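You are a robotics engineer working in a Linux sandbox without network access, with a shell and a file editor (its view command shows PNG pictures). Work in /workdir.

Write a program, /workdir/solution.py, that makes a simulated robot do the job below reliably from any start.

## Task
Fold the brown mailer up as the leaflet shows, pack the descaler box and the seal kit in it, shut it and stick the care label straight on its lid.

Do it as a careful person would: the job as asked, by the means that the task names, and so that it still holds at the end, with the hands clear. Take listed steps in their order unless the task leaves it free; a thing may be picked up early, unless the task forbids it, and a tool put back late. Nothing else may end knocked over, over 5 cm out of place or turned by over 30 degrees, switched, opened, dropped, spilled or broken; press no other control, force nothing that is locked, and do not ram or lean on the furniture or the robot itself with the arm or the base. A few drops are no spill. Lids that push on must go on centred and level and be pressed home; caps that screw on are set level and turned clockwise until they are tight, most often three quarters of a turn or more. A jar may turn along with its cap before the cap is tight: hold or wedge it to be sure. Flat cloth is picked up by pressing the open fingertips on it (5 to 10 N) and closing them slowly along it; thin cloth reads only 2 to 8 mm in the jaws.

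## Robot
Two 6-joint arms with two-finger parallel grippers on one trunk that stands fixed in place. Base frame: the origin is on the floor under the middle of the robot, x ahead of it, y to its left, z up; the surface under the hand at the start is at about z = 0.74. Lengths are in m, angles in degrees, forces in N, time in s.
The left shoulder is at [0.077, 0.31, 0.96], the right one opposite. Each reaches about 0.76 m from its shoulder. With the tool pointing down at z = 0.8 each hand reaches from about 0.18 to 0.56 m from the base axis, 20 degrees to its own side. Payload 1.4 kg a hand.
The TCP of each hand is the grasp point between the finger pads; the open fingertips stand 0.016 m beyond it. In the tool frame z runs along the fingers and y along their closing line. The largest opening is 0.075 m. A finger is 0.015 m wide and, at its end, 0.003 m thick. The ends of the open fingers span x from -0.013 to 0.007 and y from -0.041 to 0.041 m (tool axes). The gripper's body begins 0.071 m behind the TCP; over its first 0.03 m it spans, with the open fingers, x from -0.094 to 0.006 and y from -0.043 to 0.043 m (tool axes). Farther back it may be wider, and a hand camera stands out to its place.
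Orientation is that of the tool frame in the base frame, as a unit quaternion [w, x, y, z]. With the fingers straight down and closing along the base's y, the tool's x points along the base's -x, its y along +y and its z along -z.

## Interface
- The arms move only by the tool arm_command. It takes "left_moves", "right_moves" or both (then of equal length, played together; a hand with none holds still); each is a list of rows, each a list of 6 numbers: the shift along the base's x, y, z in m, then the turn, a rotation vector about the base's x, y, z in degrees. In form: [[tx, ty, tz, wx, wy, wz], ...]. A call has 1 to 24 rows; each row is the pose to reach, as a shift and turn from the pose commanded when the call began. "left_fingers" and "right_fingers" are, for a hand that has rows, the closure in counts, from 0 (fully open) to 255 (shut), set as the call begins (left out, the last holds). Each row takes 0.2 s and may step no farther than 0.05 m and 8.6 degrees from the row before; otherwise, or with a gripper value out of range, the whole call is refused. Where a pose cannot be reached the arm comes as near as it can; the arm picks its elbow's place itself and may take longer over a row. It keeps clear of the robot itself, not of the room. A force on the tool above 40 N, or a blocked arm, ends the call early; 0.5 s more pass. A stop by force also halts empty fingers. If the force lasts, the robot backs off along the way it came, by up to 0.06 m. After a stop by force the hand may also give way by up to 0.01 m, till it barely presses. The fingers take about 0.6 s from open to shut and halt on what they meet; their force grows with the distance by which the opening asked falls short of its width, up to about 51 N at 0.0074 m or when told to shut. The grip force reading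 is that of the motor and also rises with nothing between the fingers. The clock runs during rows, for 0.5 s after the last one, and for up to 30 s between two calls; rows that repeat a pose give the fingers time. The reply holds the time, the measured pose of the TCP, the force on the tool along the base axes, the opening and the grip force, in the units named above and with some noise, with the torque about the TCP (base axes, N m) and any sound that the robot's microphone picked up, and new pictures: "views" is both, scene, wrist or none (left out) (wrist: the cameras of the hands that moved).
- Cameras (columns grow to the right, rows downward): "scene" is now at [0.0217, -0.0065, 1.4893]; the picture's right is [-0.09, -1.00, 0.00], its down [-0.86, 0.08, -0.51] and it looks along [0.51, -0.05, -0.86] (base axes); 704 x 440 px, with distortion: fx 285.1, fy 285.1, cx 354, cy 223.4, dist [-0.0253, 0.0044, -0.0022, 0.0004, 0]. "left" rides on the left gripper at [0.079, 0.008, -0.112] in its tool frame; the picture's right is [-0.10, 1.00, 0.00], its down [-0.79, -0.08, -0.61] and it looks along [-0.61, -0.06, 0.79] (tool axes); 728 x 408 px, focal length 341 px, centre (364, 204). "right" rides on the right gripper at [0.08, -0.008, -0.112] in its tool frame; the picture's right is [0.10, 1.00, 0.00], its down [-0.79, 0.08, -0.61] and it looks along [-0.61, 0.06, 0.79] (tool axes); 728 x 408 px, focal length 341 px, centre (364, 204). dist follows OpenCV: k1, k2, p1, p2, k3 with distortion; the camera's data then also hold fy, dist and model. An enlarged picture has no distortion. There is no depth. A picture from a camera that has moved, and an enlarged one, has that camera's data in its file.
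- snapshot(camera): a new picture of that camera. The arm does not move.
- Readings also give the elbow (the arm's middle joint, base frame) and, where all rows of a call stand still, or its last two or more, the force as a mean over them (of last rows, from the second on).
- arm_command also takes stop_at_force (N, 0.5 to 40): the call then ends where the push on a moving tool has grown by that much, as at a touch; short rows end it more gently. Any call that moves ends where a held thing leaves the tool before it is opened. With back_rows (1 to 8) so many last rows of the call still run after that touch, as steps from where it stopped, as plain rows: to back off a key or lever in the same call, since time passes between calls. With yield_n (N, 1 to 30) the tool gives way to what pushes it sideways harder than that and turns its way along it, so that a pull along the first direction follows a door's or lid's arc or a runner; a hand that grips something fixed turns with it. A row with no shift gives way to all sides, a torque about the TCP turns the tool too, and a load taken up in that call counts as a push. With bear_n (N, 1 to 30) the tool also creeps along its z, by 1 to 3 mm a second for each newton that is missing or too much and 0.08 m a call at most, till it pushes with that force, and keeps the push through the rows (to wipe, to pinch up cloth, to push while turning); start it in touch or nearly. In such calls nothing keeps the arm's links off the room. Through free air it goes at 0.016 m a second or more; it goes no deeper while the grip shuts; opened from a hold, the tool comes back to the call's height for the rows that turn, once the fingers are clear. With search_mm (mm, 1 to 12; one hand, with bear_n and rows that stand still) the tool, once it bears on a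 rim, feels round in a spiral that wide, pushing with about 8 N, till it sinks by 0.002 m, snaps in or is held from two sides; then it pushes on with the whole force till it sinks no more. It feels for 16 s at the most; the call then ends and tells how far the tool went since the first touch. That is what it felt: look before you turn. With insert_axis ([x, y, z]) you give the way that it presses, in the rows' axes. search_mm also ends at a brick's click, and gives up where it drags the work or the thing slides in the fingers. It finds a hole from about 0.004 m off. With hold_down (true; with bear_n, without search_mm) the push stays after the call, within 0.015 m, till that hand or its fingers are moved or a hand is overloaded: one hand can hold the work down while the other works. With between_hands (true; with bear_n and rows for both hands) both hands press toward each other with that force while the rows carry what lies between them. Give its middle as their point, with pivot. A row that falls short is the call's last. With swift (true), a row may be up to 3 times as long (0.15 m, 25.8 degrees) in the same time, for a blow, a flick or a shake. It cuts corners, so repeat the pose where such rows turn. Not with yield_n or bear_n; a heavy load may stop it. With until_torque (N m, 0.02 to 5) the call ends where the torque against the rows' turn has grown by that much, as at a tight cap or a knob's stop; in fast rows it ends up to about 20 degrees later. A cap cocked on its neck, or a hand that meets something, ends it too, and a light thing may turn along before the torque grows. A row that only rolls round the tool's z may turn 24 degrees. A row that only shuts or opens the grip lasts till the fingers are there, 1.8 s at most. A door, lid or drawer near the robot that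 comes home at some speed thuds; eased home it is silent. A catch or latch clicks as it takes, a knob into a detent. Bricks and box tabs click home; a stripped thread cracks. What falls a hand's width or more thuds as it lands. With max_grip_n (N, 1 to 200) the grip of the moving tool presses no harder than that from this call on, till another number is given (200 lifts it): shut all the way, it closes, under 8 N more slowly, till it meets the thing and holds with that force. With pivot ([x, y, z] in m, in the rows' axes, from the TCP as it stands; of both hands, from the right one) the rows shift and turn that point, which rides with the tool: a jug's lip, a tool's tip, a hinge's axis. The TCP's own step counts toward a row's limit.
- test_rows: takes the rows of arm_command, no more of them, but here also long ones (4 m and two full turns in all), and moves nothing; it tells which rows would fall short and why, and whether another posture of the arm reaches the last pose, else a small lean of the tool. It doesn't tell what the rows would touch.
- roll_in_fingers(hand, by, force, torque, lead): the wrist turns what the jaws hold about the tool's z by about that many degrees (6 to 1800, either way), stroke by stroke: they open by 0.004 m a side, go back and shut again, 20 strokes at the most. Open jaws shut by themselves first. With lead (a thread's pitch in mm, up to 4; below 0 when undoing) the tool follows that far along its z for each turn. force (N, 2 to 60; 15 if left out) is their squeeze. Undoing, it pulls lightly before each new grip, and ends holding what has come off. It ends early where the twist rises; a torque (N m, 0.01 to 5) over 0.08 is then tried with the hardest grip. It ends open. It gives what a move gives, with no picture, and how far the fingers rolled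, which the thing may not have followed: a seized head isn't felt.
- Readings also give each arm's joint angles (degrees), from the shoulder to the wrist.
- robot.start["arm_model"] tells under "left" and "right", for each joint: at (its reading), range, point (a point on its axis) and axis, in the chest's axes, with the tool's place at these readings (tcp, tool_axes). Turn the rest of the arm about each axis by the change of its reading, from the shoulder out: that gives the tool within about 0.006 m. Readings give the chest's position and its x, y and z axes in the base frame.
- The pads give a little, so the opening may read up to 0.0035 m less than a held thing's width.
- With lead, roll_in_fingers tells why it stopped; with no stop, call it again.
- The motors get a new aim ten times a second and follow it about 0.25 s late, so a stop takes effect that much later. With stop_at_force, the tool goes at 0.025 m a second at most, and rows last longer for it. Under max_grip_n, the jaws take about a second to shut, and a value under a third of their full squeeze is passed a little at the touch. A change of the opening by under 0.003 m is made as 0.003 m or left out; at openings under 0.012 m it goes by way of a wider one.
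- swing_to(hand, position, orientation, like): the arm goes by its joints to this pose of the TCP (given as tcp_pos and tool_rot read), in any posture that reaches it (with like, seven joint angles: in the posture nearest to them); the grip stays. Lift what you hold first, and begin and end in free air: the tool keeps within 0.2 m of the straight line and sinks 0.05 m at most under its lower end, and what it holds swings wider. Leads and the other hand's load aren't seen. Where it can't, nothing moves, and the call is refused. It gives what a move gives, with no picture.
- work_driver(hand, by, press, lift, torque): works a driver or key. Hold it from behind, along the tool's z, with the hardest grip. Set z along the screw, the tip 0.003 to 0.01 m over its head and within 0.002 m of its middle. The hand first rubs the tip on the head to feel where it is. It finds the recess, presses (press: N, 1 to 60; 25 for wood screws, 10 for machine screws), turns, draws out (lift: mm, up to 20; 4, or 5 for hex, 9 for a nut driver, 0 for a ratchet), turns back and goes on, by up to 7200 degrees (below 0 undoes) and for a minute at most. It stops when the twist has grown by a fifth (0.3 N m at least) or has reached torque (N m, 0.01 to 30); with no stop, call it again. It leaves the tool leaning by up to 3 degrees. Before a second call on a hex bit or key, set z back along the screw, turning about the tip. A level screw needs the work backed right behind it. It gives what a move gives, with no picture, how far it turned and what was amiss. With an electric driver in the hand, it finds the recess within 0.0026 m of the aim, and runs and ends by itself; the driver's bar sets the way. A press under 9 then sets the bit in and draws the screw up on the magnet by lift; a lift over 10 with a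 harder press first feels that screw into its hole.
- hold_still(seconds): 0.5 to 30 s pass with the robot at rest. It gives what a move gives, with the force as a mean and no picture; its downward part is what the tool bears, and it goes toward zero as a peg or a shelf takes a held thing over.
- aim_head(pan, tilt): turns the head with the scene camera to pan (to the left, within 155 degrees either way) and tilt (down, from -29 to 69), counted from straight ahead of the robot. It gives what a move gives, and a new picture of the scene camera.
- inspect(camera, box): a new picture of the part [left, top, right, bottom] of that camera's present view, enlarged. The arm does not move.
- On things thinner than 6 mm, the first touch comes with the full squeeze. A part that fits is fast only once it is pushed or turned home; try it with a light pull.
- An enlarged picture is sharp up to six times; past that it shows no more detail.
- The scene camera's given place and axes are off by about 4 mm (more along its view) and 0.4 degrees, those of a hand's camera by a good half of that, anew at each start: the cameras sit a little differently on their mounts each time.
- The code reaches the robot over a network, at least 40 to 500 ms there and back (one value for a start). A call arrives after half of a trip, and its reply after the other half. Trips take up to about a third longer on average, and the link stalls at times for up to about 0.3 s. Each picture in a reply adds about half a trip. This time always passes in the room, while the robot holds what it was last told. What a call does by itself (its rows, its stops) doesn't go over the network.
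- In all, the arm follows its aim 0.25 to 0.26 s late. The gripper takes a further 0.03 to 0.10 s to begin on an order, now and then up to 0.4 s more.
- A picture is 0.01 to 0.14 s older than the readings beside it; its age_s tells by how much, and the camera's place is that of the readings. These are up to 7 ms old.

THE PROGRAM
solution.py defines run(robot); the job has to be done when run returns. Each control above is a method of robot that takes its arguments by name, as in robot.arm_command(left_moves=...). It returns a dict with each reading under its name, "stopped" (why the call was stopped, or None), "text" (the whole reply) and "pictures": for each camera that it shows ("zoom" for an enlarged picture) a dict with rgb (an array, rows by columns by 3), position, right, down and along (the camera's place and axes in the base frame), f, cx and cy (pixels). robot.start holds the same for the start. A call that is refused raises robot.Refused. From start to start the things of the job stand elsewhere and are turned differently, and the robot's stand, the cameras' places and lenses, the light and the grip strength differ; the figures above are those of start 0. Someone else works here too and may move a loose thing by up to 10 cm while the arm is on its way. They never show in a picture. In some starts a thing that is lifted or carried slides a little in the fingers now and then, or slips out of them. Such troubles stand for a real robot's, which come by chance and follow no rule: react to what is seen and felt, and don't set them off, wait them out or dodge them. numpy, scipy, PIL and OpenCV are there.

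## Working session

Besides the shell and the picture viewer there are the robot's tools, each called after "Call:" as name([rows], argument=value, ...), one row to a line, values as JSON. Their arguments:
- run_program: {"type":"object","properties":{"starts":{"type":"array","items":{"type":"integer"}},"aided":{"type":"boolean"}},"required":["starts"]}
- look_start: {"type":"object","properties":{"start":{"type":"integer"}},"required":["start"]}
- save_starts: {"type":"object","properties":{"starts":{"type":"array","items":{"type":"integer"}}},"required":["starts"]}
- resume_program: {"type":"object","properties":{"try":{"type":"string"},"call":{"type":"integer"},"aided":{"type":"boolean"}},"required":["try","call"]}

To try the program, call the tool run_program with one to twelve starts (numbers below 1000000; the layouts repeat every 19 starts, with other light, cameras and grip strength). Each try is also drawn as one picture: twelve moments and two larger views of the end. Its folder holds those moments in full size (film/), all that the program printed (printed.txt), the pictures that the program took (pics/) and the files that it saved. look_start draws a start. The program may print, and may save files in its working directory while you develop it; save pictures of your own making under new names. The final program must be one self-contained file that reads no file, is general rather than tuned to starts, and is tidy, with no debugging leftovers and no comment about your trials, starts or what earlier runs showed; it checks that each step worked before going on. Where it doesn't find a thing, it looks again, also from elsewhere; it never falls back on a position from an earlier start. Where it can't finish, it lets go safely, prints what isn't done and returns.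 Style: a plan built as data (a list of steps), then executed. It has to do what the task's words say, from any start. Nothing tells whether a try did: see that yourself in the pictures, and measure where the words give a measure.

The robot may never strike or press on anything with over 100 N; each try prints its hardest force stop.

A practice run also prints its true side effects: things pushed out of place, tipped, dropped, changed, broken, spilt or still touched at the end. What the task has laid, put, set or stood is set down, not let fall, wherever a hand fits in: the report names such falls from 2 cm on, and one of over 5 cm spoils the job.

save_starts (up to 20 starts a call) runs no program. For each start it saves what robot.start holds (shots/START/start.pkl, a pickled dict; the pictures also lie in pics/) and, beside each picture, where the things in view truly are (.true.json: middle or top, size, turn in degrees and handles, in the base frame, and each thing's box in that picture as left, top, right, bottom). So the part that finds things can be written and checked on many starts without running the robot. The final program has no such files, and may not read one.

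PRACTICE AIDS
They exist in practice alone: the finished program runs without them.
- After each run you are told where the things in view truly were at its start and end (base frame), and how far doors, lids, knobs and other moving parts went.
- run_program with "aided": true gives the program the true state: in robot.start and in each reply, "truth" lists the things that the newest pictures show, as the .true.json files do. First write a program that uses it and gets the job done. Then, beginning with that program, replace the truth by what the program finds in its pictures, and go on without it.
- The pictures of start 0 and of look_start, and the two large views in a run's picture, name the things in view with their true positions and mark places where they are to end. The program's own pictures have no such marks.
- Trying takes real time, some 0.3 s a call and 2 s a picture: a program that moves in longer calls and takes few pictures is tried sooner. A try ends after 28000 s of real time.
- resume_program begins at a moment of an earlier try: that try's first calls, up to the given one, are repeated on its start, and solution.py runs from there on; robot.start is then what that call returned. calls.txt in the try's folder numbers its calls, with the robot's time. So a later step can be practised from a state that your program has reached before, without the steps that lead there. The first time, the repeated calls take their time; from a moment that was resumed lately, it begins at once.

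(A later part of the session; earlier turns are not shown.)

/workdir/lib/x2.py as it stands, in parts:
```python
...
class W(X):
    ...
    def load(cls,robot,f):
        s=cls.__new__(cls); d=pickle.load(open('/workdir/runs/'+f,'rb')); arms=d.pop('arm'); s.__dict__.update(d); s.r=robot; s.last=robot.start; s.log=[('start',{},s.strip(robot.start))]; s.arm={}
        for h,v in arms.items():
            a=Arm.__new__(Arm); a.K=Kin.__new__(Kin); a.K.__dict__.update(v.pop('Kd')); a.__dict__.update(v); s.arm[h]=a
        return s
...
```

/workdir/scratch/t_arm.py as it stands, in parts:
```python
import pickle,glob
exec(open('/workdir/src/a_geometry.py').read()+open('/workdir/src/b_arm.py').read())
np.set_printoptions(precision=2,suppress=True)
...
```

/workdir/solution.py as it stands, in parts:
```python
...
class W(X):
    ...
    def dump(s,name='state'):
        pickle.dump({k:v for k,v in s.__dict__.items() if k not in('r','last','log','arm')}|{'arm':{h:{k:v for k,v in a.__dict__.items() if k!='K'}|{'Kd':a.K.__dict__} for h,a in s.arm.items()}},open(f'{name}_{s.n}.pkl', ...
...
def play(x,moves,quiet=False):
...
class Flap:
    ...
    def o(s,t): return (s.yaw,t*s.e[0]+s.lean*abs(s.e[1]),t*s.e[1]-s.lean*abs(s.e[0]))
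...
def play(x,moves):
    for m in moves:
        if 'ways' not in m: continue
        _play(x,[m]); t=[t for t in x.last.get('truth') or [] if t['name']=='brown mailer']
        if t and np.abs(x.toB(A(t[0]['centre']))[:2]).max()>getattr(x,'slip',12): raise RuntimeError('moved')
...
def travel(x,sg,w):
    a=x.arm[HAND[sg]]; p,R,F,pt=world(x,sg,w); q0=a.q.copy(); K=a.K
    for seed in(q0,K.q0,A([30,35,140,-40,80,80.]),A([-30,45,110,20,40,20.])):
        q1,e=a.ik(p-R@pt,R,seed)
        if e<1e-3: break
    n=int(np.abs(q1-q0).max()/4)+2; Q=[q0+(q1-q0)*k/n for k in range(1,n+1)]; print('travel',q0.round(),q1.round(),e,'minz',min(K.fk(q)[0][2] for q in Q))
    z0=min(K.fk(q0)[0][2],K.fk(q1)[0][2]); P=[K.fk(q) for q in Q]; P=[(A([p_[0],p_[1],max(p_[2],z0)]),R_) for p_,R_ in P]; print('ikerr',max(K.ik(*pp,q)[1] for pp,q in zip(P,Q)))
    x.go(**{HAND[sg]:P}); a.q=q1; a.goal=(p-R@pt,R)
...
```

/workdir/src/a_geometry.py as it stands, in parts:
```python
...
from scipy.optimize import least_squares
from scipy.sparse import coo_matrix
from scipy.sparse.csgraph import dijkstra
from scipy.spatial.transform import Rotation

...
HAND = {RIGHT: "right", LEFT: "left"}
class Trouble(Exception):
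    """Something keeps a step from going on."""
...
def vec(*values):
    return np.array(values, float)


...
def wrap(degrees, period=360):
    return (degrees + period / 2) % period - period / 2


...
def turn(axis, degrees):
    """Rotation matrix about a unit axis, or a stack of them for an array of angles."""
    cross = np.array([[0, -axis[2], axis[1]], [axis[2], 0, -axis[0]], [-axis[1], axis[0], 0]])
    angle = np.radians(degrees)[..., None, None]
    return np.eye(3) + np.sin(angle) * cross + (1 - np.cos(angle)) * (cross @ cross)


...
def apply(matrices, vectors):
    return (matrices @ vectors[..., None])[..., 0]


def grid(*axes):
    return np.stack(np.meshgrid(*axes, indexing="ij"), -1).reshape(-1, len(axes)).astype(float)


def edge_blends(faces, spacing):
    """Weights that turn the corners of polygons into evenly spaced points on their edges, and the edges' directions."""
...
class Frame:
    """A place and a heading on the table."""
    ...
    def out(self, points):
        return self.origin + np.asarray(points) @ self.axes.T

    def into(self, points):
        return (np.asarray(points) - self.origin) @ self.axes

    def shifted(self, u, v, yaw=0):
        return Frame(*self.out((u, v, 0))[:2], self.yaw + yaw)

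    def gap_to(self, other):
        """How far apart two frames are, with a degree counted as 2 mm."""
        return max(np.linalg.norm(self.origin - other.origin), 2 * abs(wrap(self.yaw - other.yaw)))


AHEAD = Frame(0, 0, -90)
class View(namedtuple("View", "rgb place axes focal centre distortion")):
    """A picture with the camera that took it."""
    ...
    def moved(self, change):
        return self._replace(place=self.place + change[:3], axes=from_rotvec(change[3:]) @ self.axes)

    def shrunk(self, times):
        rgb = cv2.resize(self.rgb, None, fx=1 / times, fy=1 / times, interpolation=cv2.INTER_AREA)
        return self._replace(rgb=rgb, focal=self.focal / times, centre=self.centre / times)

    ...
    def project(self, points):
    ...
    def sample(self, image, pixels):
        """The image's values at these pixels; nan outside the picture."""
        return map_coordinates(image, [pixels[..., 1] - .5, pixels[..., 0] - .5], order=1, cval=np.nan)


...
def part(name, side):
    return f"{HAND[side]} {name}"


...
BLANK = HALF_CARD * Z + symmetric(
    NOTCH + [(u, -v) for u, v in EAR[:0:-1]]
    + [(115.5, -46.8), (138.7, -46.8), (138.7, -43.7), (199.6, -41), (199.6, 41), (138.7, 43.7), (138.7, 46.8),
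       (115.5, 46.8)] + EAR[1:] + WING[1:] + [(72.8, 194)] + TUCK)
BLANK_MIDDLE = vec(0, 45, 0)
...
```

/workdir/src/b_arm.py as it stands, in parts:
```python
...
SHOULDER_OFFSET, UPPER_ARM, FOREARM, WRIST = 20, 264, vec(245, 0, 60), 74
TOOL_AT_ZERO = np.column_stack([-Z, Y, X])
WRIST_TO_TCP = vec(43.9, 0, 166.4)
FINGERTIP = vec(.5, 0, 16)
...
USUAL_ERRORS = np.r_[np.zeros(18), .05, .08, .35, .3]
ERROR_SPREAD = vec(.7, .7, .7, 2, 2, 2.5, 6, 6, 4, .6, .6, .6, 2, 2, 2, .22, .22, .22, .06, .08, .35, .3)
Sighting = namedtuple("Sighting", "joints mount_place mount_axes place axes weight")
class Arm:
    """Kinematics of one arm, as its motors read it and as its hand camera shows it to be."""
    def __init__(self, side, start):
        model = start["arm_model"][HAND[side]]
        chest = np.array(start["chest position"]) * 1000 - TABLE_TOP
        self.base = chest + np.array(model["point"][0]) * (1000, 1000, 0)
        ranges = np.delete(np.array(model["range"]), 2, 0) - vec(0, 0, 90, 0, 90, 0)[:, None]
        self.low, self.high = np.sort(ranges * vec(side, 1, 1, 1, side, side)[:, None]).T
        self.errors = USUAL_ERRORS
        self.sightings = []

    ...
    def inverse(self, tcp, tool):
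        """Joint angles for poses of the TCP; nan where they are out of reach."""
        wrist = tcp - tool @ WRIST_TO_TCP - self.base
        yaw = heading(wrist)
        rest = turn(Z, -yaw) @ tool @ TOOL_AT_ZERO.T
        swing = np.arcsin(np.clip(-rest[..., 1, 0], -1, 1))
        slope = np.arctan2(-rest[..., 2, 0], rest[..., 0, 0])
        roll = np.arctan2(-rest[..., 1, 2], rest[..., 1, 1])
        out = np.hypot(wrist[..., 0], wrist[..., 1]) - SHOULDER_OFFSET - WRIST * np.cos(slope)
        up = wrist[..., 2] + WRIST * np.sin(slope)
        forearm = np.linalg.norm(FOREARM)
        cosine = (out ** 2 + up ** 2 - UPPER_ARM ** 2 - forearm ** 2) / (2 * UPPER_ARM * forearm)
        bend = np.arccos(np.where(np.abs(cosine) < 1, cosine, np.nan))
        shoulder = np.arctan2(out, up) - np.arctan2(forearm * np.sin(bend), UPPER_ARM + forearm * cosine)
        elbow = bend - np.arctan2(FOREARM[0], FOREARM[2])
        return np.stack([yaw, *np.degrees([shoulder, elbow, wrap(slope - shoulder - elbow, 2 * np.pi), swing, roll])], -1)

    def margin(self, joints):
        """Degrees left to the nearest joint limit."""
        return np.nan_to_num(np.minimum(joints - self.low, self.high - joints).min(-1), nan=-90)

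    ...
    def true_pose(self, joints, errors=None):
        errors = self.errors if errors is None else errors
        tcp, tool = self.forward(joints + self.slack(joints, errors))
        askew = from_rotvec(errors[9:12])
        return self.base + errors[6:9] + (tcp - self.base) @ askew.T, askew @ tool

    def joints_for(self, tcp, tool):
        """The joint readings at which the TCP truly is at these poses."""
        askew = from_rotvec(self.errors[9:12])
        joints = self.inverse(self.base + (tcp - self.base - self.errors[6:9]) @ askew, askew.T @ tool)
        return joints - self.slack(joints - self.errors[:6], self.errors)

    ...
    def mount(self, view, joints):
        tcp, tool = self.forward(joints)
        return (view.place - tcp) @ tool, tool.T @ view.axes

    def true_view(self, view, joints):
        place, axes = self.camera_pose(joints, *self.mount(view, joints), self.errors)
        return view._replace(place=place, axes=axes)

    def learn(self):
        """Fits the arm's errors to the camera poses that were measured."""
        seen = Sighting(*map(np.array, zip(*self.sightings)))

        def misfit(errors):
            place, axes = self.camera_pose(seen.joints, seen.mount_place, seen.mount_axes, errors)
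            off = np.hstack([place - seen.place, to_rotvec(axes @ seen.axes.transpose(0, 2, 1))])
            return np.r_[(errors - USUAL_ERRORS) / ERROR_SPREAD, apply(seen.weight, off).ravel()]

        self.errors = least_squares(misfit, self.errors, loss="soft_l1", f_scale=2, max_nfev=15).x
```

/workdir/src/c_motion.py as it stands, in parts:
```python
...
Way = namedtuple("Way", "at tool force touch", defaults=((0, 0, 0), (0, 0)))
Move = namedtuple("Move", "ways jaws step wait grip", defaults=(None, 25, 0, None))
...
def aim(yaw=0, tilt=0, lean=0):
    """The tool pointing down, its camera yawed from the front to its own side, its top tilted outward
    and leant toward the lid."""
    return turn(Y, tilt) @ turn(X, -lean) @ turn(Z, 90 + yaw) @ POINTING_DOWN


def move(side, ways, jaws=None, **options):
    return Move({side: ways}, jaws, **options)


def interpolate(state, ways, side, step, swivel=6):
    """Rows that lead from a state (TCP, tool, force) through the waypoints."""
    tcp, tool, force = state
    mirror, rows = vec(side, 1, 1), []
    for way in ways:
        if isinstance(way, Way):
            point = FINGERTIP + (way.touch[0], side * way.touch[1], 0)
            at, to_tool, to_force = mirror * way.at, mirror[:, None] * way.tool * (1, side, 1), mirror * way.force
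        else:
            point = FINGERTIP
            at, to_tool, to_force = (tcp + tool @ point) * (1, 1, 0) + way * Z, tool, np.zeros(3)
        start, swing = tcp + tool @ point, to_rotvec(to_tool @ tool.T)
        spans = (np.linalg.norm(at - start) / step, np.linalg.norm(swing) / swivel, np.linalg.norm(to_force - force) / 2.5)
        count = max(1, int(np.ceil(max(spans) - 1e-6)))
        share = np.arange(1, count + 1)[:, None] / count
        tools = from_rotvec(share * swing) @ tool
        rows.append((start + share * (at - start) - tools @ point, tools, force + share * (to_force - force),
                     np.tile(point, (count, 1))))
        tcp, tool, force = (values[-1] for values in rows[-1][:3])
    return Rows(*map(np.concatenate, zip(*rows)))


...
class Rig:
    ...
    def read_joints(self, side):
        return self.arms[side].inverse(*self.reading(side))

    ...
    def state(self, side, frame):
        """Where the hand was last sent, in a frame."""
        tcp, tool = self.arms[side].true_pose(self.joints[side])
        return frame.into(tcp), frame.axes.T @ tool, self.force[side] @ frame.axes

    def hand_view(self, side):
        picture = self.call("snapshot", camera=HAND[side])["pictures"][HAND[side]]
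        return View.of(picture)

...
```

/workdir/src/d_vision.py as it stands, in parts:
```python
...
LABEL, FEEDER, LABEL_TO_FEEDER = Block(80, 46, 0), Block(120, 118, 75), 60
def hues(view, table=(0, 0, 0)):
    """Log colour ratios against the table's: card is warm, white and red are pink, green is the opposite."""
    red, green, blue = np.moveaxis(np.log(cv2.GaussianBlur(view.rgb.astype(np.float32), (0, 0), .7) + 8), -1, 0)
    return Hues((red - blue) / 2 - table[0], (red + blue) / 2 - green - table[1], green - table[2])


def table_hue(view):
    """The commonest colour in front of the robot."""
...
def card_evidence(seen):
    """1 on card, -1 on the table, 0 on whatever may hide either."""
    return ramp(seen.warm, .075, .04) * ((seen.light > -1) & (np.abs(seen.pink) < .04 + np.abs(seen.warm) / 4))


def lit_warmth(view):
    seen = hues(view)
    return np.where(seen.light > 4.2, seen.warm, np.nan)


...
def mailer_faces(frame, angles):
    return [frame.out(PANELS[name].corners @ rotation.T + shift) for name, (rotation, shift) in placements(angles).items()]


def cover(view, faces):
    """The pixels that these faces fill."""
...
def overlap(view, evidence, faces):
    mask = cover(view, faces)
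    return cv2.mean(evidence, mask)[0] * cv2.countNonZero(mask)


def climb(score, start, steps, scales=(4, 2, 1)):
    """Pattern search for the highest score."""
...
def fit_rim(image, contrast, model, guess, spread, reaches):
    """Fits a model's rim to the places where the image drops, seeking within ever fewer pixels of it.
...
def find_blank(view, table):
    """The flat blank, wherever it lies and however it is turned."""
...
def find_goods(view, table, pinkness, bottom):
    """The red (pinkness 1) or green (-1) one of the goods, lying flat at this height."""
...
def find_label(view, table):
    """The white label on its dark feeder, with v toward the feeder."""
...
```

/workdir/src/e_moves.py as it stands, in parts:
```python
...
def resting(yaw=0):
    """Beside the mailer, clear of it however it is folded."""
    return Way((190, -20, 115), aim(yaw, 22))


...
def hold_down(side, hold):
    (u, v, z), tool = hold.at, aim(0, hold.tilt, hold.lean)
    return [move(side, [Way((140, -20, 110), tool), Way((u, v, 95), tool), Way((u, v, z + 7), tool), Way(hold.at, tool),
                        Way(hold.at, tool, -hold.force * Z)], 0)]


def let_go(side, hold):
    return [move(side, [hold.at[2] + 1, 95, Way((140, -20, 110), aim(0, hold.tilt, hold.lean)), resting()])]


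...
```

```bash
cd /workdir && cat > src/f_room.py <<'E'
# ---------------------------------------------------------------- room to work

MAP_X, MAP_Y, CELL = np.arange(100, 900, 4), np.arange(-700, 700, 4), 4
TRUNK_FRONT, TRUNK_TOP = 172, 105
GRIPPER = FINGERTIP + vec(*[(x, way * half, -back) for way in (1, -1) for x, half, back in (
    (0, 3, 0), (-20, 6, 16), (-45, 14, 46), (-75, 21, 64), (7, 23, 71), (-94, 43, 80), (-45, 43, 87), (7, 43, 87),
    (-94, 43, 117), (7, 43, 117), (58, 25, 107), (100, 25, 107), (100, 25, 150))])
BLANK_RIM = np.vstack([edge_blends([BLANK], 9)[0] @ BLANK, BLANK])
Poses = namedtuple("Poses", "tcp tool point")


def signed_distance(mask):
    """Distance to a region of the map, below zero inside it."""
    return CELL * (distance_transform_edt(~mask) - distance_transform_edt(mask))


def strain(margins):
    """Grows steeply as margins, in mm, run out."""
    margins = np.asarray(margins)
    return np.where(margins > 0, np.exp(-np.abs(margins) / 8), 1 - margins / 4).sum()


def poses_of(moves, side):
    """The waypoints of one hand in these moves."""
    ways = [way for each in moves for way in each.ways.get(side, []) if isinstance(way, Way)]
    at, tool, _, point = map(np.array, zip(*(for_hand(way, side) for way in ways)))
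    return Poses(at - apply(tool, point), tool, point)


class Room:
    """Where the table ends and where things stand on it."""

    def __init__(self, view, table, mailer, goods, label):
        seen, cells = hues(view, table), grid(MAP_X, MAP_Y, [0])

        def on_map(mask):
            return np.uint8(view.sample(np.float32(mask), view.project(cells)) > .5).reshape(len(MAP_X), len(MAP_Y))

        def near(frame, half_length, half_width):
            return (np.abs(frame.into(cells)[:, :2]) < (half_length, half_width)).all(1).reshape(bare.shape)

        bare = on_map((np.abs(seen.warm) < .075) & (np.abs(seen.pink + .02) < .06) & (seen.light > -1))
        _, regions, sizes, _ = cv2.connectedComponentsWithStats(cv2.morphologyEx(bare, cv2.MORPH_OPEN, np.ones((5, 5))))
        wide = (regions > 0) & (sizes[regions, cv2.CC_STAT_AREA] > 500)
        top = cv2.fillConvexPoly(0 * bare, cv2.convexHull(cv2.findNonZero(np.uint8(wide))), 1)
        top = np.maximum.accumulate(top) > 0
        self.to_edge = signed_distance(~top)
        things = (self.to_edge > 8) & (bare == 0) & (cv2.dilate(on_map(cover(view, mailer)), np.ones((3, 3))) == 0)
        things = cv2.morphologyEx(np.uint8(things), cv2.MORPH_OPEN, np.ones((3, 3))) > 0
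        if label:
            things |= near(label, LABEL.length / 2, LABEL.width / 2)
        low = np.any([near(frame, 70, 60) for frame in goods] + [np.zeros_like(things)], 0)
        self.to_things, self.to_tall_things = signed_distance(things), signed_distance(things & ~low)

    @staticmethod
    def read(distances, points):
        cells = (points[..., :2] - (MAP_X[0], MAP_Y[0])) / CELL
        return map_coordinates(distances, np.moveaxis(cells, -1, 0), order=1, mode="nearest")

    def hand_margins(self, arm, poses, frame):
        """What these poses leave to the joints' limits, the trunk, low things and tall things."""
        tcp, tool = frame.out(poses.tcp), frame.axes @ poses.tool
        body = tcp[:, None] + GRIPPER @ tool.transpose(0, 2, 1)
        body[:, :2] += apply(tool, poses.point - FINGERTIP)[:, None]
        height = body[..., 2]
        return vec(3 * arm.margin(arm.joints_for(tcp, tool)).min(),
                   np.maximum(body[..., 0] - TRUNK_FRONT, height - TRUNK_TOP).min(),
                   np.maximum(self.read(self.to_things, body) - 6, height - 30).min(),
                   np.maximum(self.read(self.to_tall_things, body) - 8, height - 80).min())

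    def front_overhang(self, frame):
        """How far the front wall's edge stands out over the table's, where it is lifted."""
        return -self.read(self.to_edge, frame.out([FRONT_FLAP.pad(0, 0).at]))[0]

    def blank_margins(self, frame):
        overhang = self.front_overhang(frame)
        return vec(self.read(self.to_things, frame.out(BLANK_RIM)).min() - 6,
                   self.read(self.to_edge, frame.out(vec((-205, -25, 0), (205, -25, 0), (-80, -46, 0), (80, -46, 0)))).min(),
                   max(-overhang - 6, overhang - 8))

    def work_strain(self, arms, poses, frame):
        return strain(np.concatenate([self.blank_margins(frame)] + [self.hand_margins(arms[side], poses[side], frame) for side in HAND]))

    def work_place(self, arms, poses, now):
        """Where the blank should lie for the hands to fold it."""
        def score(pose):
            return -self.work_strain(arms, poses, Frame(*pose)) - now.gap_to(Frame(*pose)) / 1000

        seeds = sorted(grid([375, 405], np.arange(-120, 81, 40), [-100, -90, -80]), key=score)[-3:]
        return Frame(*max((climb(score, seed, (2, 3, 1)) for seed in seeds), key=lambda found: found[1])[0])

    def slide_path(self, start, goal):
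        """Poses close together along which the blank slides past the things on the table."""
        first, last = (frame.shifted(*BLANK_MIDDLE[:2]).pose for frame in (start, goal))
        shares, knots = np.linspace(0, 1, 25), np.linspace(0, 1, 5)

        def along(vias, end):
            return np.column_stack([np.interp(shares, knots, column) for column in np.vstack([first, vias.reshape(3, 3), end]).T])

        def score(vias, end):
            poses = along(vias, end)
            rims = poses[:, None] * (1, 1, 0) + (BLANK_RIM - BLANK_MIDDLE) @ turn(Z, poses[:, 2]).transpose(0, 2, 1)
            strains = [strain([things, edge - 70]) for things, edge in
                       zip(self.read(self.to_things, rims).min(1), self.read(self.to_edge, poses))]
            steps = np.linalg.norm(np.diff(poses, axis=0) * (1, 1, 2), axis=1)
            return -steps @ (1 + np.convolve(strains, (1, 1), "valid")) - steps @ steps / 20

        turning = wrap(last[2] - first[2])
        ends = [vec(*last[:2], first[2] + each) for each in (turning, turning - 360 * np.sign(turning)) if abs(each) < 260]
        vias, _, end = max(((*climb(lambda vias: score(vias, end), np.linspace(first, end, 5)[1:4].ravel(), (3, 3, 2) * 3), end)
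                            for end in ends), key=lambda found: found[1])
        return [Frame(*pose).shifted(*-BLANK_MIDDLE[:2]) for pose in along(vias, end)]

    def best_stroke(self, arms, path):
        """The way of dragging the blank along a path that leaves the hands the most room."""
        def stroke_strain(spots, leans):
            tracks = np.array([frame.out(spots) for frame in path])
            margins = [(tracks[:, 1, 1] - tracks[:, 0, 1]).min() - 150, self.read(self.to_edge, tracks).min() - 10]
            moves = dragging(path, spots, leans)
            hands = [self.hand_margins(arms[side], poses_of(moves, side), AHEAD) for side in HAND]
            return strain(np.concatenate([margins, *hands])) - sum(leans) / 500 - np.ptp(tracks[len(path) // 2, :, 1]) / 1000

        pairs = ((110, 0), (-110, 0)), ((0, -70), (0, 160)), ((110, -10), (-50, 140)), ((-110, -10), (50, 140))
        choices = [(vec((*pair[way], 2.5), (*pair[1 - way], 2.5)), leans) for pair in pairs for way in (0, 1)
                   for leans in ((0, 0), (0, -22), (-22, 0), (-22, -22))]
        return dragging(path, *min(choices, key=lambda choice: stroke_strain(*choice)))


def dragging(path, spots, leans):
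    """Both hands press on spots of the blank and drag it along a path; in the frame AHEAD."""
    stages = {}
    for side, spot, lean in zip(HAND, spots, leans):
        tool = aim(0, 10, lean)
        track = np.array([AHEAD.into(frame.out(spot)) for frame in path]) * (side, 1, 1)
        track += .05 * (track - track[0])
        steps = np.gradient(track, axis=0)
        pulls = 2.5 * steps / max(np.linalg.norm(steps, axis=1).mean(), 10 / len(track)) - 3 * Z
        stages[side] = ([Way(track[0] + 90 * Z, tool)], [Way(track[0] + 6 * Z, tool)], [Way(track[0], tool), Way(track[0], tool, -3 * Z)],
                        [Way(at, tool, pull) for at, pull in zip(track, pulls)] + [Way(track[-1], tool, -Z), 30],
                        [Way(track[-1] + (60, 0, 110), aim(0, 20, lean))])
    return [Move({side: stages[side][k] for side in HAND}, 0, step) for k, step in enumerate((25, 25, 3, 8, 25))]


E
python3 - <<'E'
p='/workdir/src/c_motion.py'; s=open(p).read()
s=s.replace('''def interpolate(state''','''def for_hand(way, side):
    """A waypoint's place, tool, force and point of the tool, for one of the hands."""
    mirror = vec(side, 1, 1)
    return (mirror * way.at, mirror[:, None] * way.tool * (1, side, 1), mirror * way.force,
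            FINGERTIP + (way.touch[0], side * way.touch[1], 0))


def interpolate(state''')
s=s.replace('''    mirror, rows = vec(side, 1, 1), []
''','''    rows = []
''')
s=s.replace('''            point = FINGERTIP + (way.touch[0], side * way.touch[1], 0)
            at, to_tool, to_force = mirror * way.at, mirror[:, None] * way.tool * (1, side, 1), mirror * way.force
''','''            at, to_tool, to_force, point = for_hand(way, side)
''')
open(p,'w').write(s)
p='/workdir/src/a_geometry.py'; s=open(p).read()
s=s.replace('''from scipy.sparse import coo_matrix
from scipy.sparse.csgraph import dijkstra
''','')
open(p,'w').write(s)
p='/workdir/src/b_arm.py'; s=open(p).read()
s=s.replace("2.5, 6, 6, 4, .6","2.5, 8, 8, 5, .6")
open(p,'w').write(s)
E
cat >> src/d_vision.py <<'E'
def find_mailer(view, table, frame, expected, former, loose):
    """The mailer near where it was, with its loose creases as expected, as they were, or anywhere else."""
    small = view.shrunk(2)
    evidence = card_evidence(hues(small, table))

    def angles_of(values):
        return {**expected, **dict(zip(loose, values[3:]))}

    def faces(values):
        return mailer_faces(Frame(*values[:3]), angles_of(values))

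    starts = [vec(*frame.pose, *(angles.get(name, 0) for name in loose)) for angles in (expected, former)]
    values, _ = max((climb(lambda values: overlap(small, evidence, faces(values)) - .2 * np.abs(values - starts[0])[3:].sum(),
                           start, [1.5, 1.5, 1] + [3] * len(loose), (8, 3, 1)) for start in starts[:1 + bool(loose)]),
                    key=lambda found: found[1])
    fit = fit_rim(lit_warmth(view), .06, lambda values: (view, faces(values)), values, vec(9, 9, 9, *[5] * len(loose)), (5, 3, 2))
    return Frame(*fit.values[:3]), angles_of(fit.values), fit.share


E
python3 - <<'E'
import pickle
for f in('a_geometry','b_arm'): exec(open(f'/workdir/src/{f}.py').read())
st=pickle.load(open('/workdir/shots/0/start.pkl','rb'))
for s in(1,-1): a=Arm(s,st); print(a.low,a.high,a.base)
print(np.degrees(np.arctan2(245,60)))
E
```

```text
[-148.  -88.  -88.  -88.  -88. -118.] [173. 118.  85.  88.  88. 118.] [  59.9 -299.9  220.1]
[-173.  -88.  -88.  -88.  -88. -118.] [148. 118.  85.  88.  88. 118.] [ 59.9 300.1 220.1]
76.23921488820876
```

```bash
cd /workdir && python3 - <<'E'
p='/workdir/src/b_arm.py'; s=open(p).read()
s=s.replace('''        self.errors = USUAL_ERRORS
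''','''        self.low[2] = max(self.low[2], ELBOW_STRAIGHT + 5)
        self.errors = USUAL_ERRORS
''')
s=s.replace('''TOOL_AT_ZERO =''','''ELBOW_STRAIGHT = -np.degrees(np.arctan2(FOREARM[0], FOREARM[2]))
TOOL_AT_ZERO =''')
s=s.replace('''        elbow = bend - np.arctan2(FOREARM[0], FOREARM[2])
''','''        elbow = bend + np.radians(ELBOW_STRAIGHT)
''')
s=s.replace('''    def learn(self):''','''    def sight(self, view, joints, faces):
        """Measures the camera's true pose by its picture of the flat blank, and learns from it."""
        believed = self.true_view(view, joints)
        fit = fit_rim(lit_warmth(view), .06, lambda change: (believed.moved(change), faces), np.zeros(6),
                      vec(20, 20, 20, 4, 4, 4), (40, 25, 12, 6, 4, 3) if len(self.sightings) < 3 else (15, 8, 4, 3))
        if fit.matches < 130:
            return False
        measured = believed.moved(fit.values)
        # The arm also stands a little off in ways that no model catches, about its TCP.
        about_tcp = np.eye(6)
        about_tcp[:3, 3:] = -np.cross(np.eye(3), np.radians(self.true_pose(joints)[0] - measured.place)).T
        doubt = np.linalg.inv(fit.information) + about_tcp * vec(.5, .5, .4, .12, .12, .12) ** 2 @ about_tcp.T
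        self.sightings.append(Sighting(joints, *self.mount(view, joints), measured.place, measured.axes,
                                       np.linalg.inv(np.linalg.cholesky(doubt))))
        self.learn()
        return True

    def learn(self):''')
open(p,'w').write(s)
E
cat > src/g_job.py <<'E'
# ---------------------------------------------------------------- the job

PARKED = Way((470, 270, 190), aim())
TABLE_AREA = grid([190, 780], [-560, 560], [0])
PINKNESS = {"descaler box": -1, "seal kit": 1}
# Postures from which a hand camera looks at the blank: yaw, tilt, lean and the camera's height.
VIEWS = ((0, 15, -10, 240), (60, 35, 5, 220), (20, 0, -25, 200), (100, 10, -25, 210), (-30, 30, 0, 210),
         (130, 25, 10, 220), (80, -15, 0, 210), (30, -10, 15, 220), (0, 40, -20, 190), (90, 35, -15, 200),
         (-40, 15, -20, 200), (45, 20, -30, 200))


class Job:
    def __init__(self, robot):
        self.rig = Rig(robot)
        self.scene = self.table = self.room = self.frame = self.holder = None
        self.scene_error, self.angles = np.zeros(6), {}

    # Looking

    def zoom(self, points):
        pixels, size = self.scene.project(points), self.scene.rgb.shape[1::-1]
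        box = np.clip([pixels.min(0) - 6, pixels.max(0) + 6], 0, size).astype(int).ravel().tolist()
        return View.of(self.rig.call("inspect", camera="scene", box=box)["pictures"]["zoom"]).moved(self.scene_error)

    def close_up(self, frame, *angle_sets):
        corners = np.vstack([face for angles in angle_sets for face in mailer_faces(frame, angles)])
        return self.zoom(np.vstack([corners + shift for shift in grid([-15, 15], [-15, 15], [0])]))

    def park(self, *sides):
        for side in sides or HAND:
            tcp, tool, _ = self.rig.state(side, AHEAD)
            if tcp[2] < 125:
                self.rig.play([move(side, [110])], AHEAD)
            self.rig.travel(side, PARKED, AHEAD)

    def look(self, aims=()):
        """Measures where the mailer lies and how the creases stand that were meant to move."""
        expected = {**self.angles, **{name: aims[name][1] for name in aims}}
        view = self.close_up(self.frame, self.angles, expected)
        self.frame, self.angles, share = find_mailer(view, self.table, self.frame, expected, self.angles, list(aims))
        return share

    def survey(self):
        """Finds the blank and everything that stands about it."""
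        self.park()
        for pan, tilt in ((0, 60), (-15, 55), (15, 55)):
            if self.scene is None or pan:
                self.scene = View.of(self.rig.call("aim_head", pan=pan, tilt=tilt)["pictures"]["scene"])
                self.table = table_hue(self.scene)
            wide = self.zoom(TABLE_AREA)
            self.frame = find_blank(wide, self.table)
            if self.look() > .6:
                break
        else:
            raise Trouble("the blank is not to be seen")
        goods = [find_goods(wide, self.table, pinkness, BOARD_TOP)[0] for pinkness in PINKNESS.values()]
        self.room = Room(wide, self.table, mailer_faces(self.frame, self.angles), filter(None, goods), find_label(wide, self.table)[0])

    def true_up_scene_camera(self):
        """The blank's known shape tells how the scene camera is tilted."""
        view = self.close_up(self.frame, {})
        fit = fit_rim(lit_warmth(view), .06, lambda values: (view.moved(values[3:]), mailer_faces(Frame(*values[:3]), {})),
                      np.r_[self.frame.pose, np.zeros(6)], vec(50, 50, 10, 3, 3, 4, .3, .3, .3), (4, 3))
        self.scene_error = fit.values[3:]
        self.survey()

    def calibrate(self, count):
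        """Each hand camera looks at the blank from several sides, which shows where the hand truly is."""
        for side in HAND:
            arm = self.rig.arms[side]
            for _ in range(3):
                before, errors, sightings = self.frame, arm.errors, list(arm.sightings)
                self.sight_blank(side, count)
                self.park(side)
                if self.look() > .6 and self.frame.gap_to(before) < 2 and len(arm.sightings) - len(sightings) >= count / 2:
                    break
                arm.errors, arm.sightings = errors, sightings
                self.survey()
            else:
                raise Trouble(f"the {HAND[side]} hand camera does not show the blank")

    def sight_blank(self, side, count):
        arm, seen = self.rig.arms[side], 0
        middle = AHEAD.into(self.frame.out(BLANK_MIDDLE)) * (side, 1, 1)
        for *posture, height in VIEWS:
            tool = aim(*posture)
            sight_line = tool @ (-.35, 0, .94)
            tip = middle + sight_line * height / sight_line[2] - tool @ (80, 0, -128)
            ways = [Way(tip + shift, tool) for shift in ((0, 0, 0), (30, -25, 0), (60, -50, 0), (0, 30, 0))]
            ways = [way for way in ways if self.room.hand_margins(arm, poses_of([move(side, [way])], side), AHEAD).min() > 8]
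            if ways and seen < count:
                self.rig.travel(side, ways[0], AHEAD)
                seen += arm.sight(self.rig.hand_view(side), self.rig.read_joints(side), mailer_faces(self.frame, {}))

    # Bringing the blank within reach

    def slide(self):
        arms, poses = self.rig.arms, folding_poses()
        for _ in range(4):
            goal = self.room.work_place(arms, poses, self.frame)

            def good_enough():
                return self.room.work_strain(arms, poses, self.frame) < 1.15 * self.room.work_strain(arms, poses, goal) + .15

            if good_enough():
                return
            for _ in range(10):
                path = self.room.slide_path(self.frame, goal)
                path = path[:max(2, sum(self.frame.gap_to(frame) < 70 for frame in path))]
                strokes = self.room.best_stroke(arms, path)
                for side in HAND:
                    self.rig.travel(side, strokes[0].ways[side][0], AHEAD)
                self.rig.play(strokes, AHEAD)
                self.frame = path[-1]
                if self.look() < .5 or good_enough() or self.frame.gap_to(goal) < 3:
                    break
            self.survey()

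    def take_places(self):
        for side in HAND:
            self.rig.travel(side, resting(), self.frame)

    # Folding

    def hold(self, side, hold):
        """Has one hand hold the mailer down, or none."""
        if self.holder == (side, hold):
            return
        if self.holder:
            self.rig.play(let_go(*self.holder), self.frame)
        self.holder = (side, hold) if hold else None
        if hold:
            self.rig.play(hold_down(side, hold), self.frame)
        self.look()

    def fold(self, side, script, hold, aims):
        """One hand works on the card while the other holds it, till its creases stand within their aims."""
        if script is pry_front and self.room.front_overhang(self.frame) > 0:
            script = lift_overhanging_front
        for _ in range(3):
            self.hold(-side, hold)
            self.rig.play(script(side), self.frame)
            self.look(aims)
            amiss = [name for name, (low, _, high) in aims.items() if not low <= self.angles[name] <= high]
            if not amiss:
                return
        raise Trouble(f"the {amiss[0]} does not stay where it was folded")


Step = namedtuple("Step", "task action arguments", defaults=((),))


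def folding(task, side, script, hold, aims):
    """A fold by one hand; aims give the least, the usual and the greatest angle for the creases that move."""
    return Step(task, Job.fold, (side, script, hold, {name if name in PANELS else part(name, side): aim for name, aim in aims.items()}))


def folding_poses():
    """Every pose that the folds take the hands through."""
    moves = []
    for step in PLAN:
        if step.action is Job.fold:
            side, script, hold, _ = step.arguments
            moves += script(side) + hold_down(-side, hold)
    return {side: poses_of(moves, side) for side in HAND}


ANY = (-90, 0, 200)
PLAN = [
    Step("find the blank", Job.survey),
    Step("true up the scene camera", Job.true_up_scene_camera),
    Step("measure the arms roughly", Job.calibrate, (4,)),
    Step("slide the blank to where both hands reach it", Job.slide),
    Step("measure the arms", Job.calibrate, (8,)),
    Step("bring the hands to the blank", Job.take_places),
    folding("pry up the left side flap", LEFT, pry_side, ON_FLOOR, {"inner wall": (8, 14, 40)}),
    folding("pry up the right side flap", RIGHT, pry_side, ON_FLOOR, {"inner wall": (8, 14, 40)}),
    folding("pry up the front wall", RIGHT, pry_front, ON_FLOOR, {"front wall": (8, 16, 40)}),
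    folding("pry up the right lid wing", RIGHT, pry_wing, ON_FLOOR, {"lid wing": (8, 14, 40)}),
    folding("raise the lid", RIGHT, raise_lid, BEFORE_LID, {"back wall": (10, 25, 60), "lid": ANY, "lid wing": (-90, 27, 90)}),
    folding("fold up the back wall", RIGHT, crease_back_wall, ON_OUTER_WALL,
            {"back wall": (65, 90, 110), "lid": ANY, "lid wing": (-90, 27, 90), "left back ear": ANY, "right back ear": ANY}),
    folding("straighten the right lid wing", RIGHT, straighten_wing, ON_OUTER_WALL, {"lid wing": (-25, -8, 8), "back wall": (50, 90, 110), "lid": ANY}),
    folding("fold up the front wall", RIGHT, crease_front_wall, ON_OUTER_WALL, {"front wall": (70, 88, 110)}),
    folding("fold in the right back ear", RIGHT, fold_back_ear, ON_OUTER_WALL, {"back ear": (70, 95, 130), "back wall": (50, 78, 110)}),
    folding("fold in the right front ear", RIGHT, fold_front_ear, ON_OUTER_WALL, {"front ear": (70, 95, 130), "front wall": (50, 84, 110)}),
    folding("fold in the left back ear", LEFT, fold_back_ear, ON_OUTER_WALL, {"back ear": (70, 95, 130), "back wall": (50, 78, 110)}),
    folding("fold in the left front ear", LEFT, fold_front_ear, ON_OUTER_WALL, {"front ear": (70, 95, 130), "front wall": (50, 84, 110)}),
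    folding("set the back wall upright", LEFT, right_back_wall, ON_OUTER_WALL, {"back wall": (50, 87, 110), "lid": ANY}),
    folding("roll the left side wall", LEFT, roll_side_wall, IN_TRAY,
            {"outer wall": (80, 90, 100), "wall top": (60, 90, 120), "inner wall": (60, 90, 120), "back wall": (50, 90, 110)}),
    folding("roll the right side wall", RIGHT, roll_side_wall, IN_TRAY,
            {"outer wall": (80, 90, 100), "wall top": (60, 90, 120), "inner wall": (60, 90, 120), "back wall": (50, 90, 110)}),
    folding("fold in the left lid wing", LEFT, fold_wing, ON_WALL_TOP, {"lid wing": (80, 97, 125), "lid": ANY}),
    folding("fold in the right lid wing", RIGHT, fold_wing, ON_WALL_TOP, {"lid wing": (80, 97, 125), "lid": ANY}),
    folding("crease the tuck flap", RIGHT, crease_tuck_flap, ON_WALL_TOP, {"tuck flap": (20, 44, 90), "lid": ANY}),
    folding("shut the lid", RIGHT, shut_lid, ON_WALL_TOP, {"lid": (85, 90, 100), "tuck flap": (70, 90, 110)}),
]


E
cat > src/z_dev.py <<'E'
# ---- development harness
import pickle, time, traceback, os
np.set_printoptions(precision=1, suppress=True, linewidth=200)
SHORT = lambda n: ''.join(w[0] for w in n.split()) if ' ' in n else n
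DEV = dict(calls=0, looks=[], t0=time.time(), log=[], step='')
def T(rig): return {t['name']: t for t in rig.reply_any.get('truth') or []} if hasattr(rig, 'reply_any') else {}
_call = Rig.call
def call(self, name, **k):
    DEV['calls'] += 1; r = _call(self, name, **k); self.reply_any = {'truth': r.get('truth')}
    extra = [l for l in r.get('text', '').split('\n') if re.search('heard|short|reach|meet|leant|stopped in', l)]
    if extra: print('   !', DEV['calls'], ' / '.join(extra)[:230])
    DEV['log'].append((DEV['calls'], DEV['step'], name, {a: b for a, b in k.items() if 'moves' not in a}, {a: b for a, b in r.items() if a not in ('pictures',)}, {s: self.arms[s].true_pose(self.read_joints(s)) for s in HAND}, {s: self.arms[s].true_pose(self.joints[s]) for s in HAND}))
    return r
Rig.call = call
def true_angles(t):
    a = {n: t['brown mailer ' + n] for n in PANELS if 'brown mailer ' + n in t}
    return {n: v['now'] for n, v in a.items() if 'now' in v}
_fm = find_mailer
def find_mailer(view, table, frame, expected, former, loose):
    t0 = time.time(); out = _fm(view, table, frame, expected, former, loose); t = T(DEV['job'].rig); ta = true_angles(t); m = t.get('brown mailer')
    e = vec(*(out[0].origin[:2] - np.array(m['centre'][:2]) * 1000), wrap(out[0].yaw - m['yaw'])) if m else None
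    print(f"  #{DEV['calls']} {out[0].pose} e{e} s{out[2]:.2f}", ' '.join(f"{SHORT(n)}={out[1].get(n, 0):.0f}/{ta.get(n, np.nan):.0f}" for n in PANELS if n in loose or abs(ta.get(n, out[1].get(n, 0)) - out[1].get(n, 0)) > 4.5))
    DEV['looks'].append(dict(call=DEV['calls'], step=DEV['step'], view=tuple(view), table=table, frame=frame.pose, expected=expected, former=former, loose=loose, truth=t, out=(out[0].pose, out[1], out[2])))
    return out
_Room = Room.__init__
def room_init(self, view, table, mailer, goods, label):
    goods = list(goods); _Room(self, view, table, mailer, goods, label)
    DEV.setdefault('rooms', []).append(dict(view=tuple(view), table=table, frame=DEV['job'].frame.pose, goods=[g.pose for g in goods], label=label and label.pose, truth=T(DEV['job'].rig)))
Room.__init__ = room_init
_wp = Room.work_place
def work_place(self, arms, poses, now):
    g = _wp(self, arms, poses, now); print('  goal', g.pose, self.blank_margins(g), *(self.hand_margins(arms[s], poses[s], g) for s in HAND), f'{self.work_strain(arms, poses, g):.2f} now {self.work_strain(arms, poses, now):.2f}'); return g
Room.work_place = work_place
_sight = Arm.sight
def sight(self, view, joints, faces):
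    before = self.true_pose(joints)[0]; b = self.true_view(view, joints); ok = _sight(self, view, joints, faces)
    if ok: s = self.sightings[-1]; a = self.true_view(view, joints); d = lambda v: np.linalg.norm(s.place + s.axes @ v.axes.T @ (before - v.place) - before); print(f' cal {d(b):.1f}>{d(a):.1f}', end='')
    else: print(' cal X', end='')
    return ok
Arm.sight = sight
def plain(o):
    if isinstance(o, tuple) and hasattr(o, '_fields'): return ('NT', type(o).__name__, [plain(v) for v in o])
    if isinstance(o, (list, tuple)): return type(o)(plain(v) for v in o)
    if isinstance(o, dict): return {k: plain(v) for k, v in o.items()}
    if type(o).__name__ in ('Job', 'Rig', 'Arm', 'Room', 'Frame'): return ('OB', type(o).__name__, {k: plain(v) for k, v in o.__dict__.items() if k not in ('robot', 'reply')})
    return o
def unplain(o):
    if isinstance(o, tuple) and len(o) == 3 and isinstance(o[0], str) and o[0] == 'NT': return globals()[o[1]](*map(unplain, o[2]))
    if isinstance(o, tuple) and len(o) == 3 and isinstance(o[0], str) and o[0] == 'OB': c = globals()[o[1]]; x = c.__new__(c); x.__dict__.update(unplain(o[2])); return x
    if isinstance(o, (list, tuple)): return type(o)(unplain(v) for v in o)
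    if isinstance(o, dict): return {k: unplain(v) for k, v in o.items()}
    return o
def run(robot):
    first = 0
    if RESUME:
        task, DEV['calls'], job = pickle.load(open('/workdir/runs/' + RESUME, 'rb')); job = unplain(job); job.rig.robot, job.rig.reply = robot, robot.start
        first = [s.task for s in PLAN].index(FROM or task) + (not FROM)
    else: job = Job(robot)
    DEV['job'] = job; end = 'DONE'
    try:
        if 'experiment' in globals(): experiment(job); return
        for n, step in list(enumerate(PLAN))[first:]:
            DEV['step'] = step.task; print(f'\n[{n}] {step.task}', end=''); step.action(job, *step.arguments)
            pickle.dump((step.task, DEV['calls'], plain(job)), open(f"s{n:02d}_{DEV['calls']}.pkl", 'wb'))
            if UNTIL and UNTIL in step.task: break
    except Trouble as e: end = f'TROUBLE in [{n}] {DEV["step"]}: {e}' if 'experiment' not in globals() else f'TROUBLE {e}'
    except Exception: end = 'CRASH ' + traceback.format_exc()[-700:]
    finally:
        pickle.dump((DEV['step'], DEV['calls'], plain(job)), open(f"end_{DEV['calls']}.pkl", 'wb'))
        for l in DEV['looks'] + DEV.get('rooms', []): l['view'] = (cv2.imencode('.png', l['view'][0])[1],) + l['view'][1:]
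        pickle.dump({k: DEV.get(k) for k in ('looks', 'rooms', 'log')}, open('dev.pkl', 'wb'))
        print('\n' + ' \n' * PAD, end, 'calls', DEV['calls'], 'real', round(time.time() - DEV['t0']), 'sim', job.rig.reply['t'], 'clicks', job.rig.clicks)
E
cat > mk.sh <<'E'
#!/bin/bash
# mk.sh [resume.pkl] [from] [until] [experiment.py]  -> development solution.py
cd /workdir; cat src/[a-y]_*.py src/z_dev.py > solution.py
python3 - "$1" "$2" "$3" >> solution.py <<'P'
import sys; print(f"RESUME, FROM, UNTIL, PAD = {sys.argv[1]!r}, {sys.argv[2]!r}, {sys.argv[3]!r}, 0")
P
[ -n "$4" ] && cat "$4" >> solution.py
python3 -c "exec(open('/workdir/solution.py').read())"
E
chmod +x mk.sh; ./mk.sh "" "" "pry up the right lid wing"
```

```text
(no output)
```

Call:
run_program(starts=[14], aided=true)

```text
start 14: the program ran to its end; ended at 387 s after 157 calls; force stops 0; side effects: cs box is still touched; picture: runs/068_start14/film.png
truly, at the start (base frame, m): brown mailer middle [0.319, -0.082, 0.741], turned -91.0 degrees; descaler box middle [0.352, 0.183, 0.757], turned -109.0 degrees; brown mailer inside top [0.323, -0.082, 0.742], turned -91.0 degrees; seal kit middle [0.433, 0.159, 0.757], turned -104.0 degrees; care label middle [0.389, -0.513, 0.815], turned -55.0 degrees; brown mailer right inner wall middle [0.316, -0.253, 0.741], turned to -0.0 degrees (shut 90.0, open 0.0); brown mailer right wall top middle [0.316, -0.223, 0.741], turned to -0.0 degrees (shut 90.0, open 0.0); brown mailer right outer wall middle [0.317, -0.192, 0.741], turned to -0.0 degrees (shut 90.0, open 0.0); brown mailer right front ear middle [0.244, -0.178, 0.741], turned to -0.0 degrees (shut 90.0, open 0.0); brown mailer right back ear middle [0.39, -0.181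, 0.741], turned to 0.0 degrees (shut 90.0, open 0.0); trim ring middle [0.481, 0.39, 0.758], turned -90.0 degrees; trim ring middle [0.481, 0.32, 0.758], turned -90.0 degrees; brown mailer right lid wing middle [0.467, -0.178, 0.741], turned to 0.0 degrees (shut 90.0, open 0.0); brown mailer front wall middle [0.245, -0.08, 0.741], turned to 0.0 degrees (shut 90.0, open 0.0); brown mailer back wall middle [0.394, -0.083, 0.741], turned to -0.0 degrees (shut 90.0, open 0.0); panel dial middle [0.529, 0.39, 0.756], turned -90.0 degrees
truly, at the end (base frame, m): brown mailer middle [0.37, -0.121, 0.741], turned -95.0 degrees; descaler box middle [0.352, 0.183, 0.757], turned -109.0 degrees; brown mailer inside top [0.374, -0.121, 0.742], turned -95.0 degrees; seal kit middle [0.433, 0.159, 0.757], turned -104.0 degrees; care label middle [0.389, -0.513, 0.815], turned -55.0 degrees; brown mailer left outer wall middle [0.38, -0.011, 0.741], turned to 0.0 degrees (shut 90.0, open 0.0); brown mailer left back ear middle [0.452, -0.029, 0.741], turned to 0.1 degrees (shut 90.0, open 0.0); brown mailer back wall middle [0.445, -0.127, 0.741], turned to 0.0 degrees (shut 90.0, open 0.0); brown mailer left wall top middle [0.382, 0.02, 0.741], turned to 5.9 degrees (shut 90.0, open 0.0); brown mailer left front ear middle [0.307, -0.017, 0.75], turned to 0.0 degrees (shut 90.0, open 0.0); brown mailer front wall middle [0.298, -0.114, 0.751], turned to 19.7 degrees (shut 90.0, open 0.0); brown mailer left inner wall middle [0.385, 0.049, 0.749], turned to 10.3 degrees (shut 90.0, open 0.0); brown mailer right inner wall middle [0.356, -0.291, 0.749], turned to 7.4 degrees (shut 90.0, open 0.0); brown mailer left lid wing middle [0.527, -0.04, 0.741], turned to 0.0 degrees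 (shut 90.0, open 0.0); brown mailer right wall top middle [0.358, -0.261, 0.742], turned to 6.4 degrees (shut 90.0, open 0.0); brown mailer lid middle [0.519, -0.134, 0.741], turned to -0.0 degrees (shut 90.0, open 0.0)
truly, parts that move: brown mailer right inner wall turns from 90 (shut) to 0 (open) degrees: -0 at the start, -0 to 22.6 on the way, 7.4 at the end; brown mailer right wall top turns from 90 (shut) to 0 (open) degrees: -0 at the start, -0 to 20.7 on the way, 6.4 at the end; brown mailer right outer wall turns from 90 (shut) to 0 (open) degrees: -0 at the start, -0 to 0.8 on the way, 0.4 at the end; brown mailer right front ear turns from 90 (shut) to 0 (open) degrees: -0 at the start, -0 to -0 on the way, 0 at the end; brown mailer right back ear turns from 90 (shut) to 0 (open) degrees: 0 at the start, 0 to 0.1 on the way, 0.1 at the end; brown mailer right lid wing turns from 90 (shut) to 0 (open) degrees: 0 at the start, 0 to 43.7 on the way, 19.9 at the end; brown mailer front wall turns from 90 (shut) to 0 (open) degrees: 0 at the start, 0 to 46 on the way, 19.7 at the end; brown mailer back wall turns from 90 (shut) to 0 (open) degrees: -0 at the start, -0 to 0.1 on the way, 0 at the end

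[0] find the blank  #5 [324.7 -81.4 -91.1] e[ 5.7  0.6 -0.1] s0.79 

[1] true up the scene camera  #10 [320.4 -83.1 -91.1] e[ 1.4 -1.1 -0.1] s0.97 

[2] measure the arms roughly cal 8.6>0.1 cal 7.5>0.1 cal 1.3>0.3 cal 1.3>0.4  #23 [320.4 -83.1 -91.1] e[ 1.4 -1.1 -0.1] s0.97 
 cal 9.2>0.1 cal 7.7>0.3 cal 2.7>0.4 cal 1.4>0.2  #35 [320.4 -83.1 -91.1] e[ 1.4 -1.1 -0.1] s0.97 

[3] slide the blank to where both hands reach it  goal [ 371. -122.  -96.] [ 11.1 128.9  68.5] [17.  -1.4 27.3  0.9] [71.3 34.7  2.1 50.6] 3.43 now 21.22
  #44 [ 366.9 -118.5  -94.9] e[ 0.9 -1.5  0.1] s0.97 
  #53 [ 369.8 -121.2  -95.8] e[ 0.8 -1.2  0.2] s0.97 
  #57 [ 369.9 -121.3  -95.8] e[ 0.9 -1.3  0.2] s0.98 
  goal [ 373. -123.  -98.] [  8.2 128.3  69.3] [20.1 -0.6 20.4  2.3] [42.  39.1  1.8 40.7] 3.24 now 3.56

[4] measure the arms cal 0.5>0.3 cal 1.0>0.5 cal 1.2>1.0 cal 0.8>0.8 cal 2.8>1.6 cal 0.3>0.2 cal 1.2>0.9 cal 0.3>0.2  #77 [ 369.8 -121.4  -95.8] e[ 0.8 -1.4  0.2] s0.98 
 cal 1.1>0.6 cal 0.7>0.3 cal 0.4>0.2 cal 0.8>0.6 cal 1.5>0.8 cal 1.2>0.8 cal 1.3>1.0 cal 1.3>1.0  #99 [ 369.9 -121.5  -95.8] e[ 0.9 -1.5  0.2] s0.98 

[5] bring the hands to the blank
[6] pry up the left side flap  #103 [ 369.8 -121.4  -95.8] e[ 0.8 -1.4  0.2] s0.81 
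  #113 [ 369.7 -121.4  -95.8] e[ 0.7 -1.4  0.2] s0.80 liw=-0/0
  #123 [ 369.6 -121.5  -95.8] e[ 0.6 -1.5  0.2] s0.76 lwt=0/6 liw=17/10

[7] pry up the right side flap  #126 [ 369.5 -121.6  -95.7] e[ 0.5 -1.6  0.3] s0.78 lwt=0/6 liw=17/10
  #136 [ 369.6 -121.4  -95.8] e[ 0.6 -1.4  0.2] s0.75 rwt=0/7 riw=16/8 lwt=0/6 liw=17/10

[8] pry up the front wall  #147 [ 371. -122.  -95.] e[ 1. -1. -0.] s0.61 fw=18/20 rwt=0/6 riw=16/8 lwt=0/6 liw=17/10

[9] pry up the right lid wing  #157 [ 371.3 -122.   -94.8] e[ 1.3 -1.   0.2] s0.57 rlw=20/nan rwt=0/6 riw=16/7 lwt=0/6 liw=17/10

 DONE calls 157 real 174 sim 387.0 clicks 0
```

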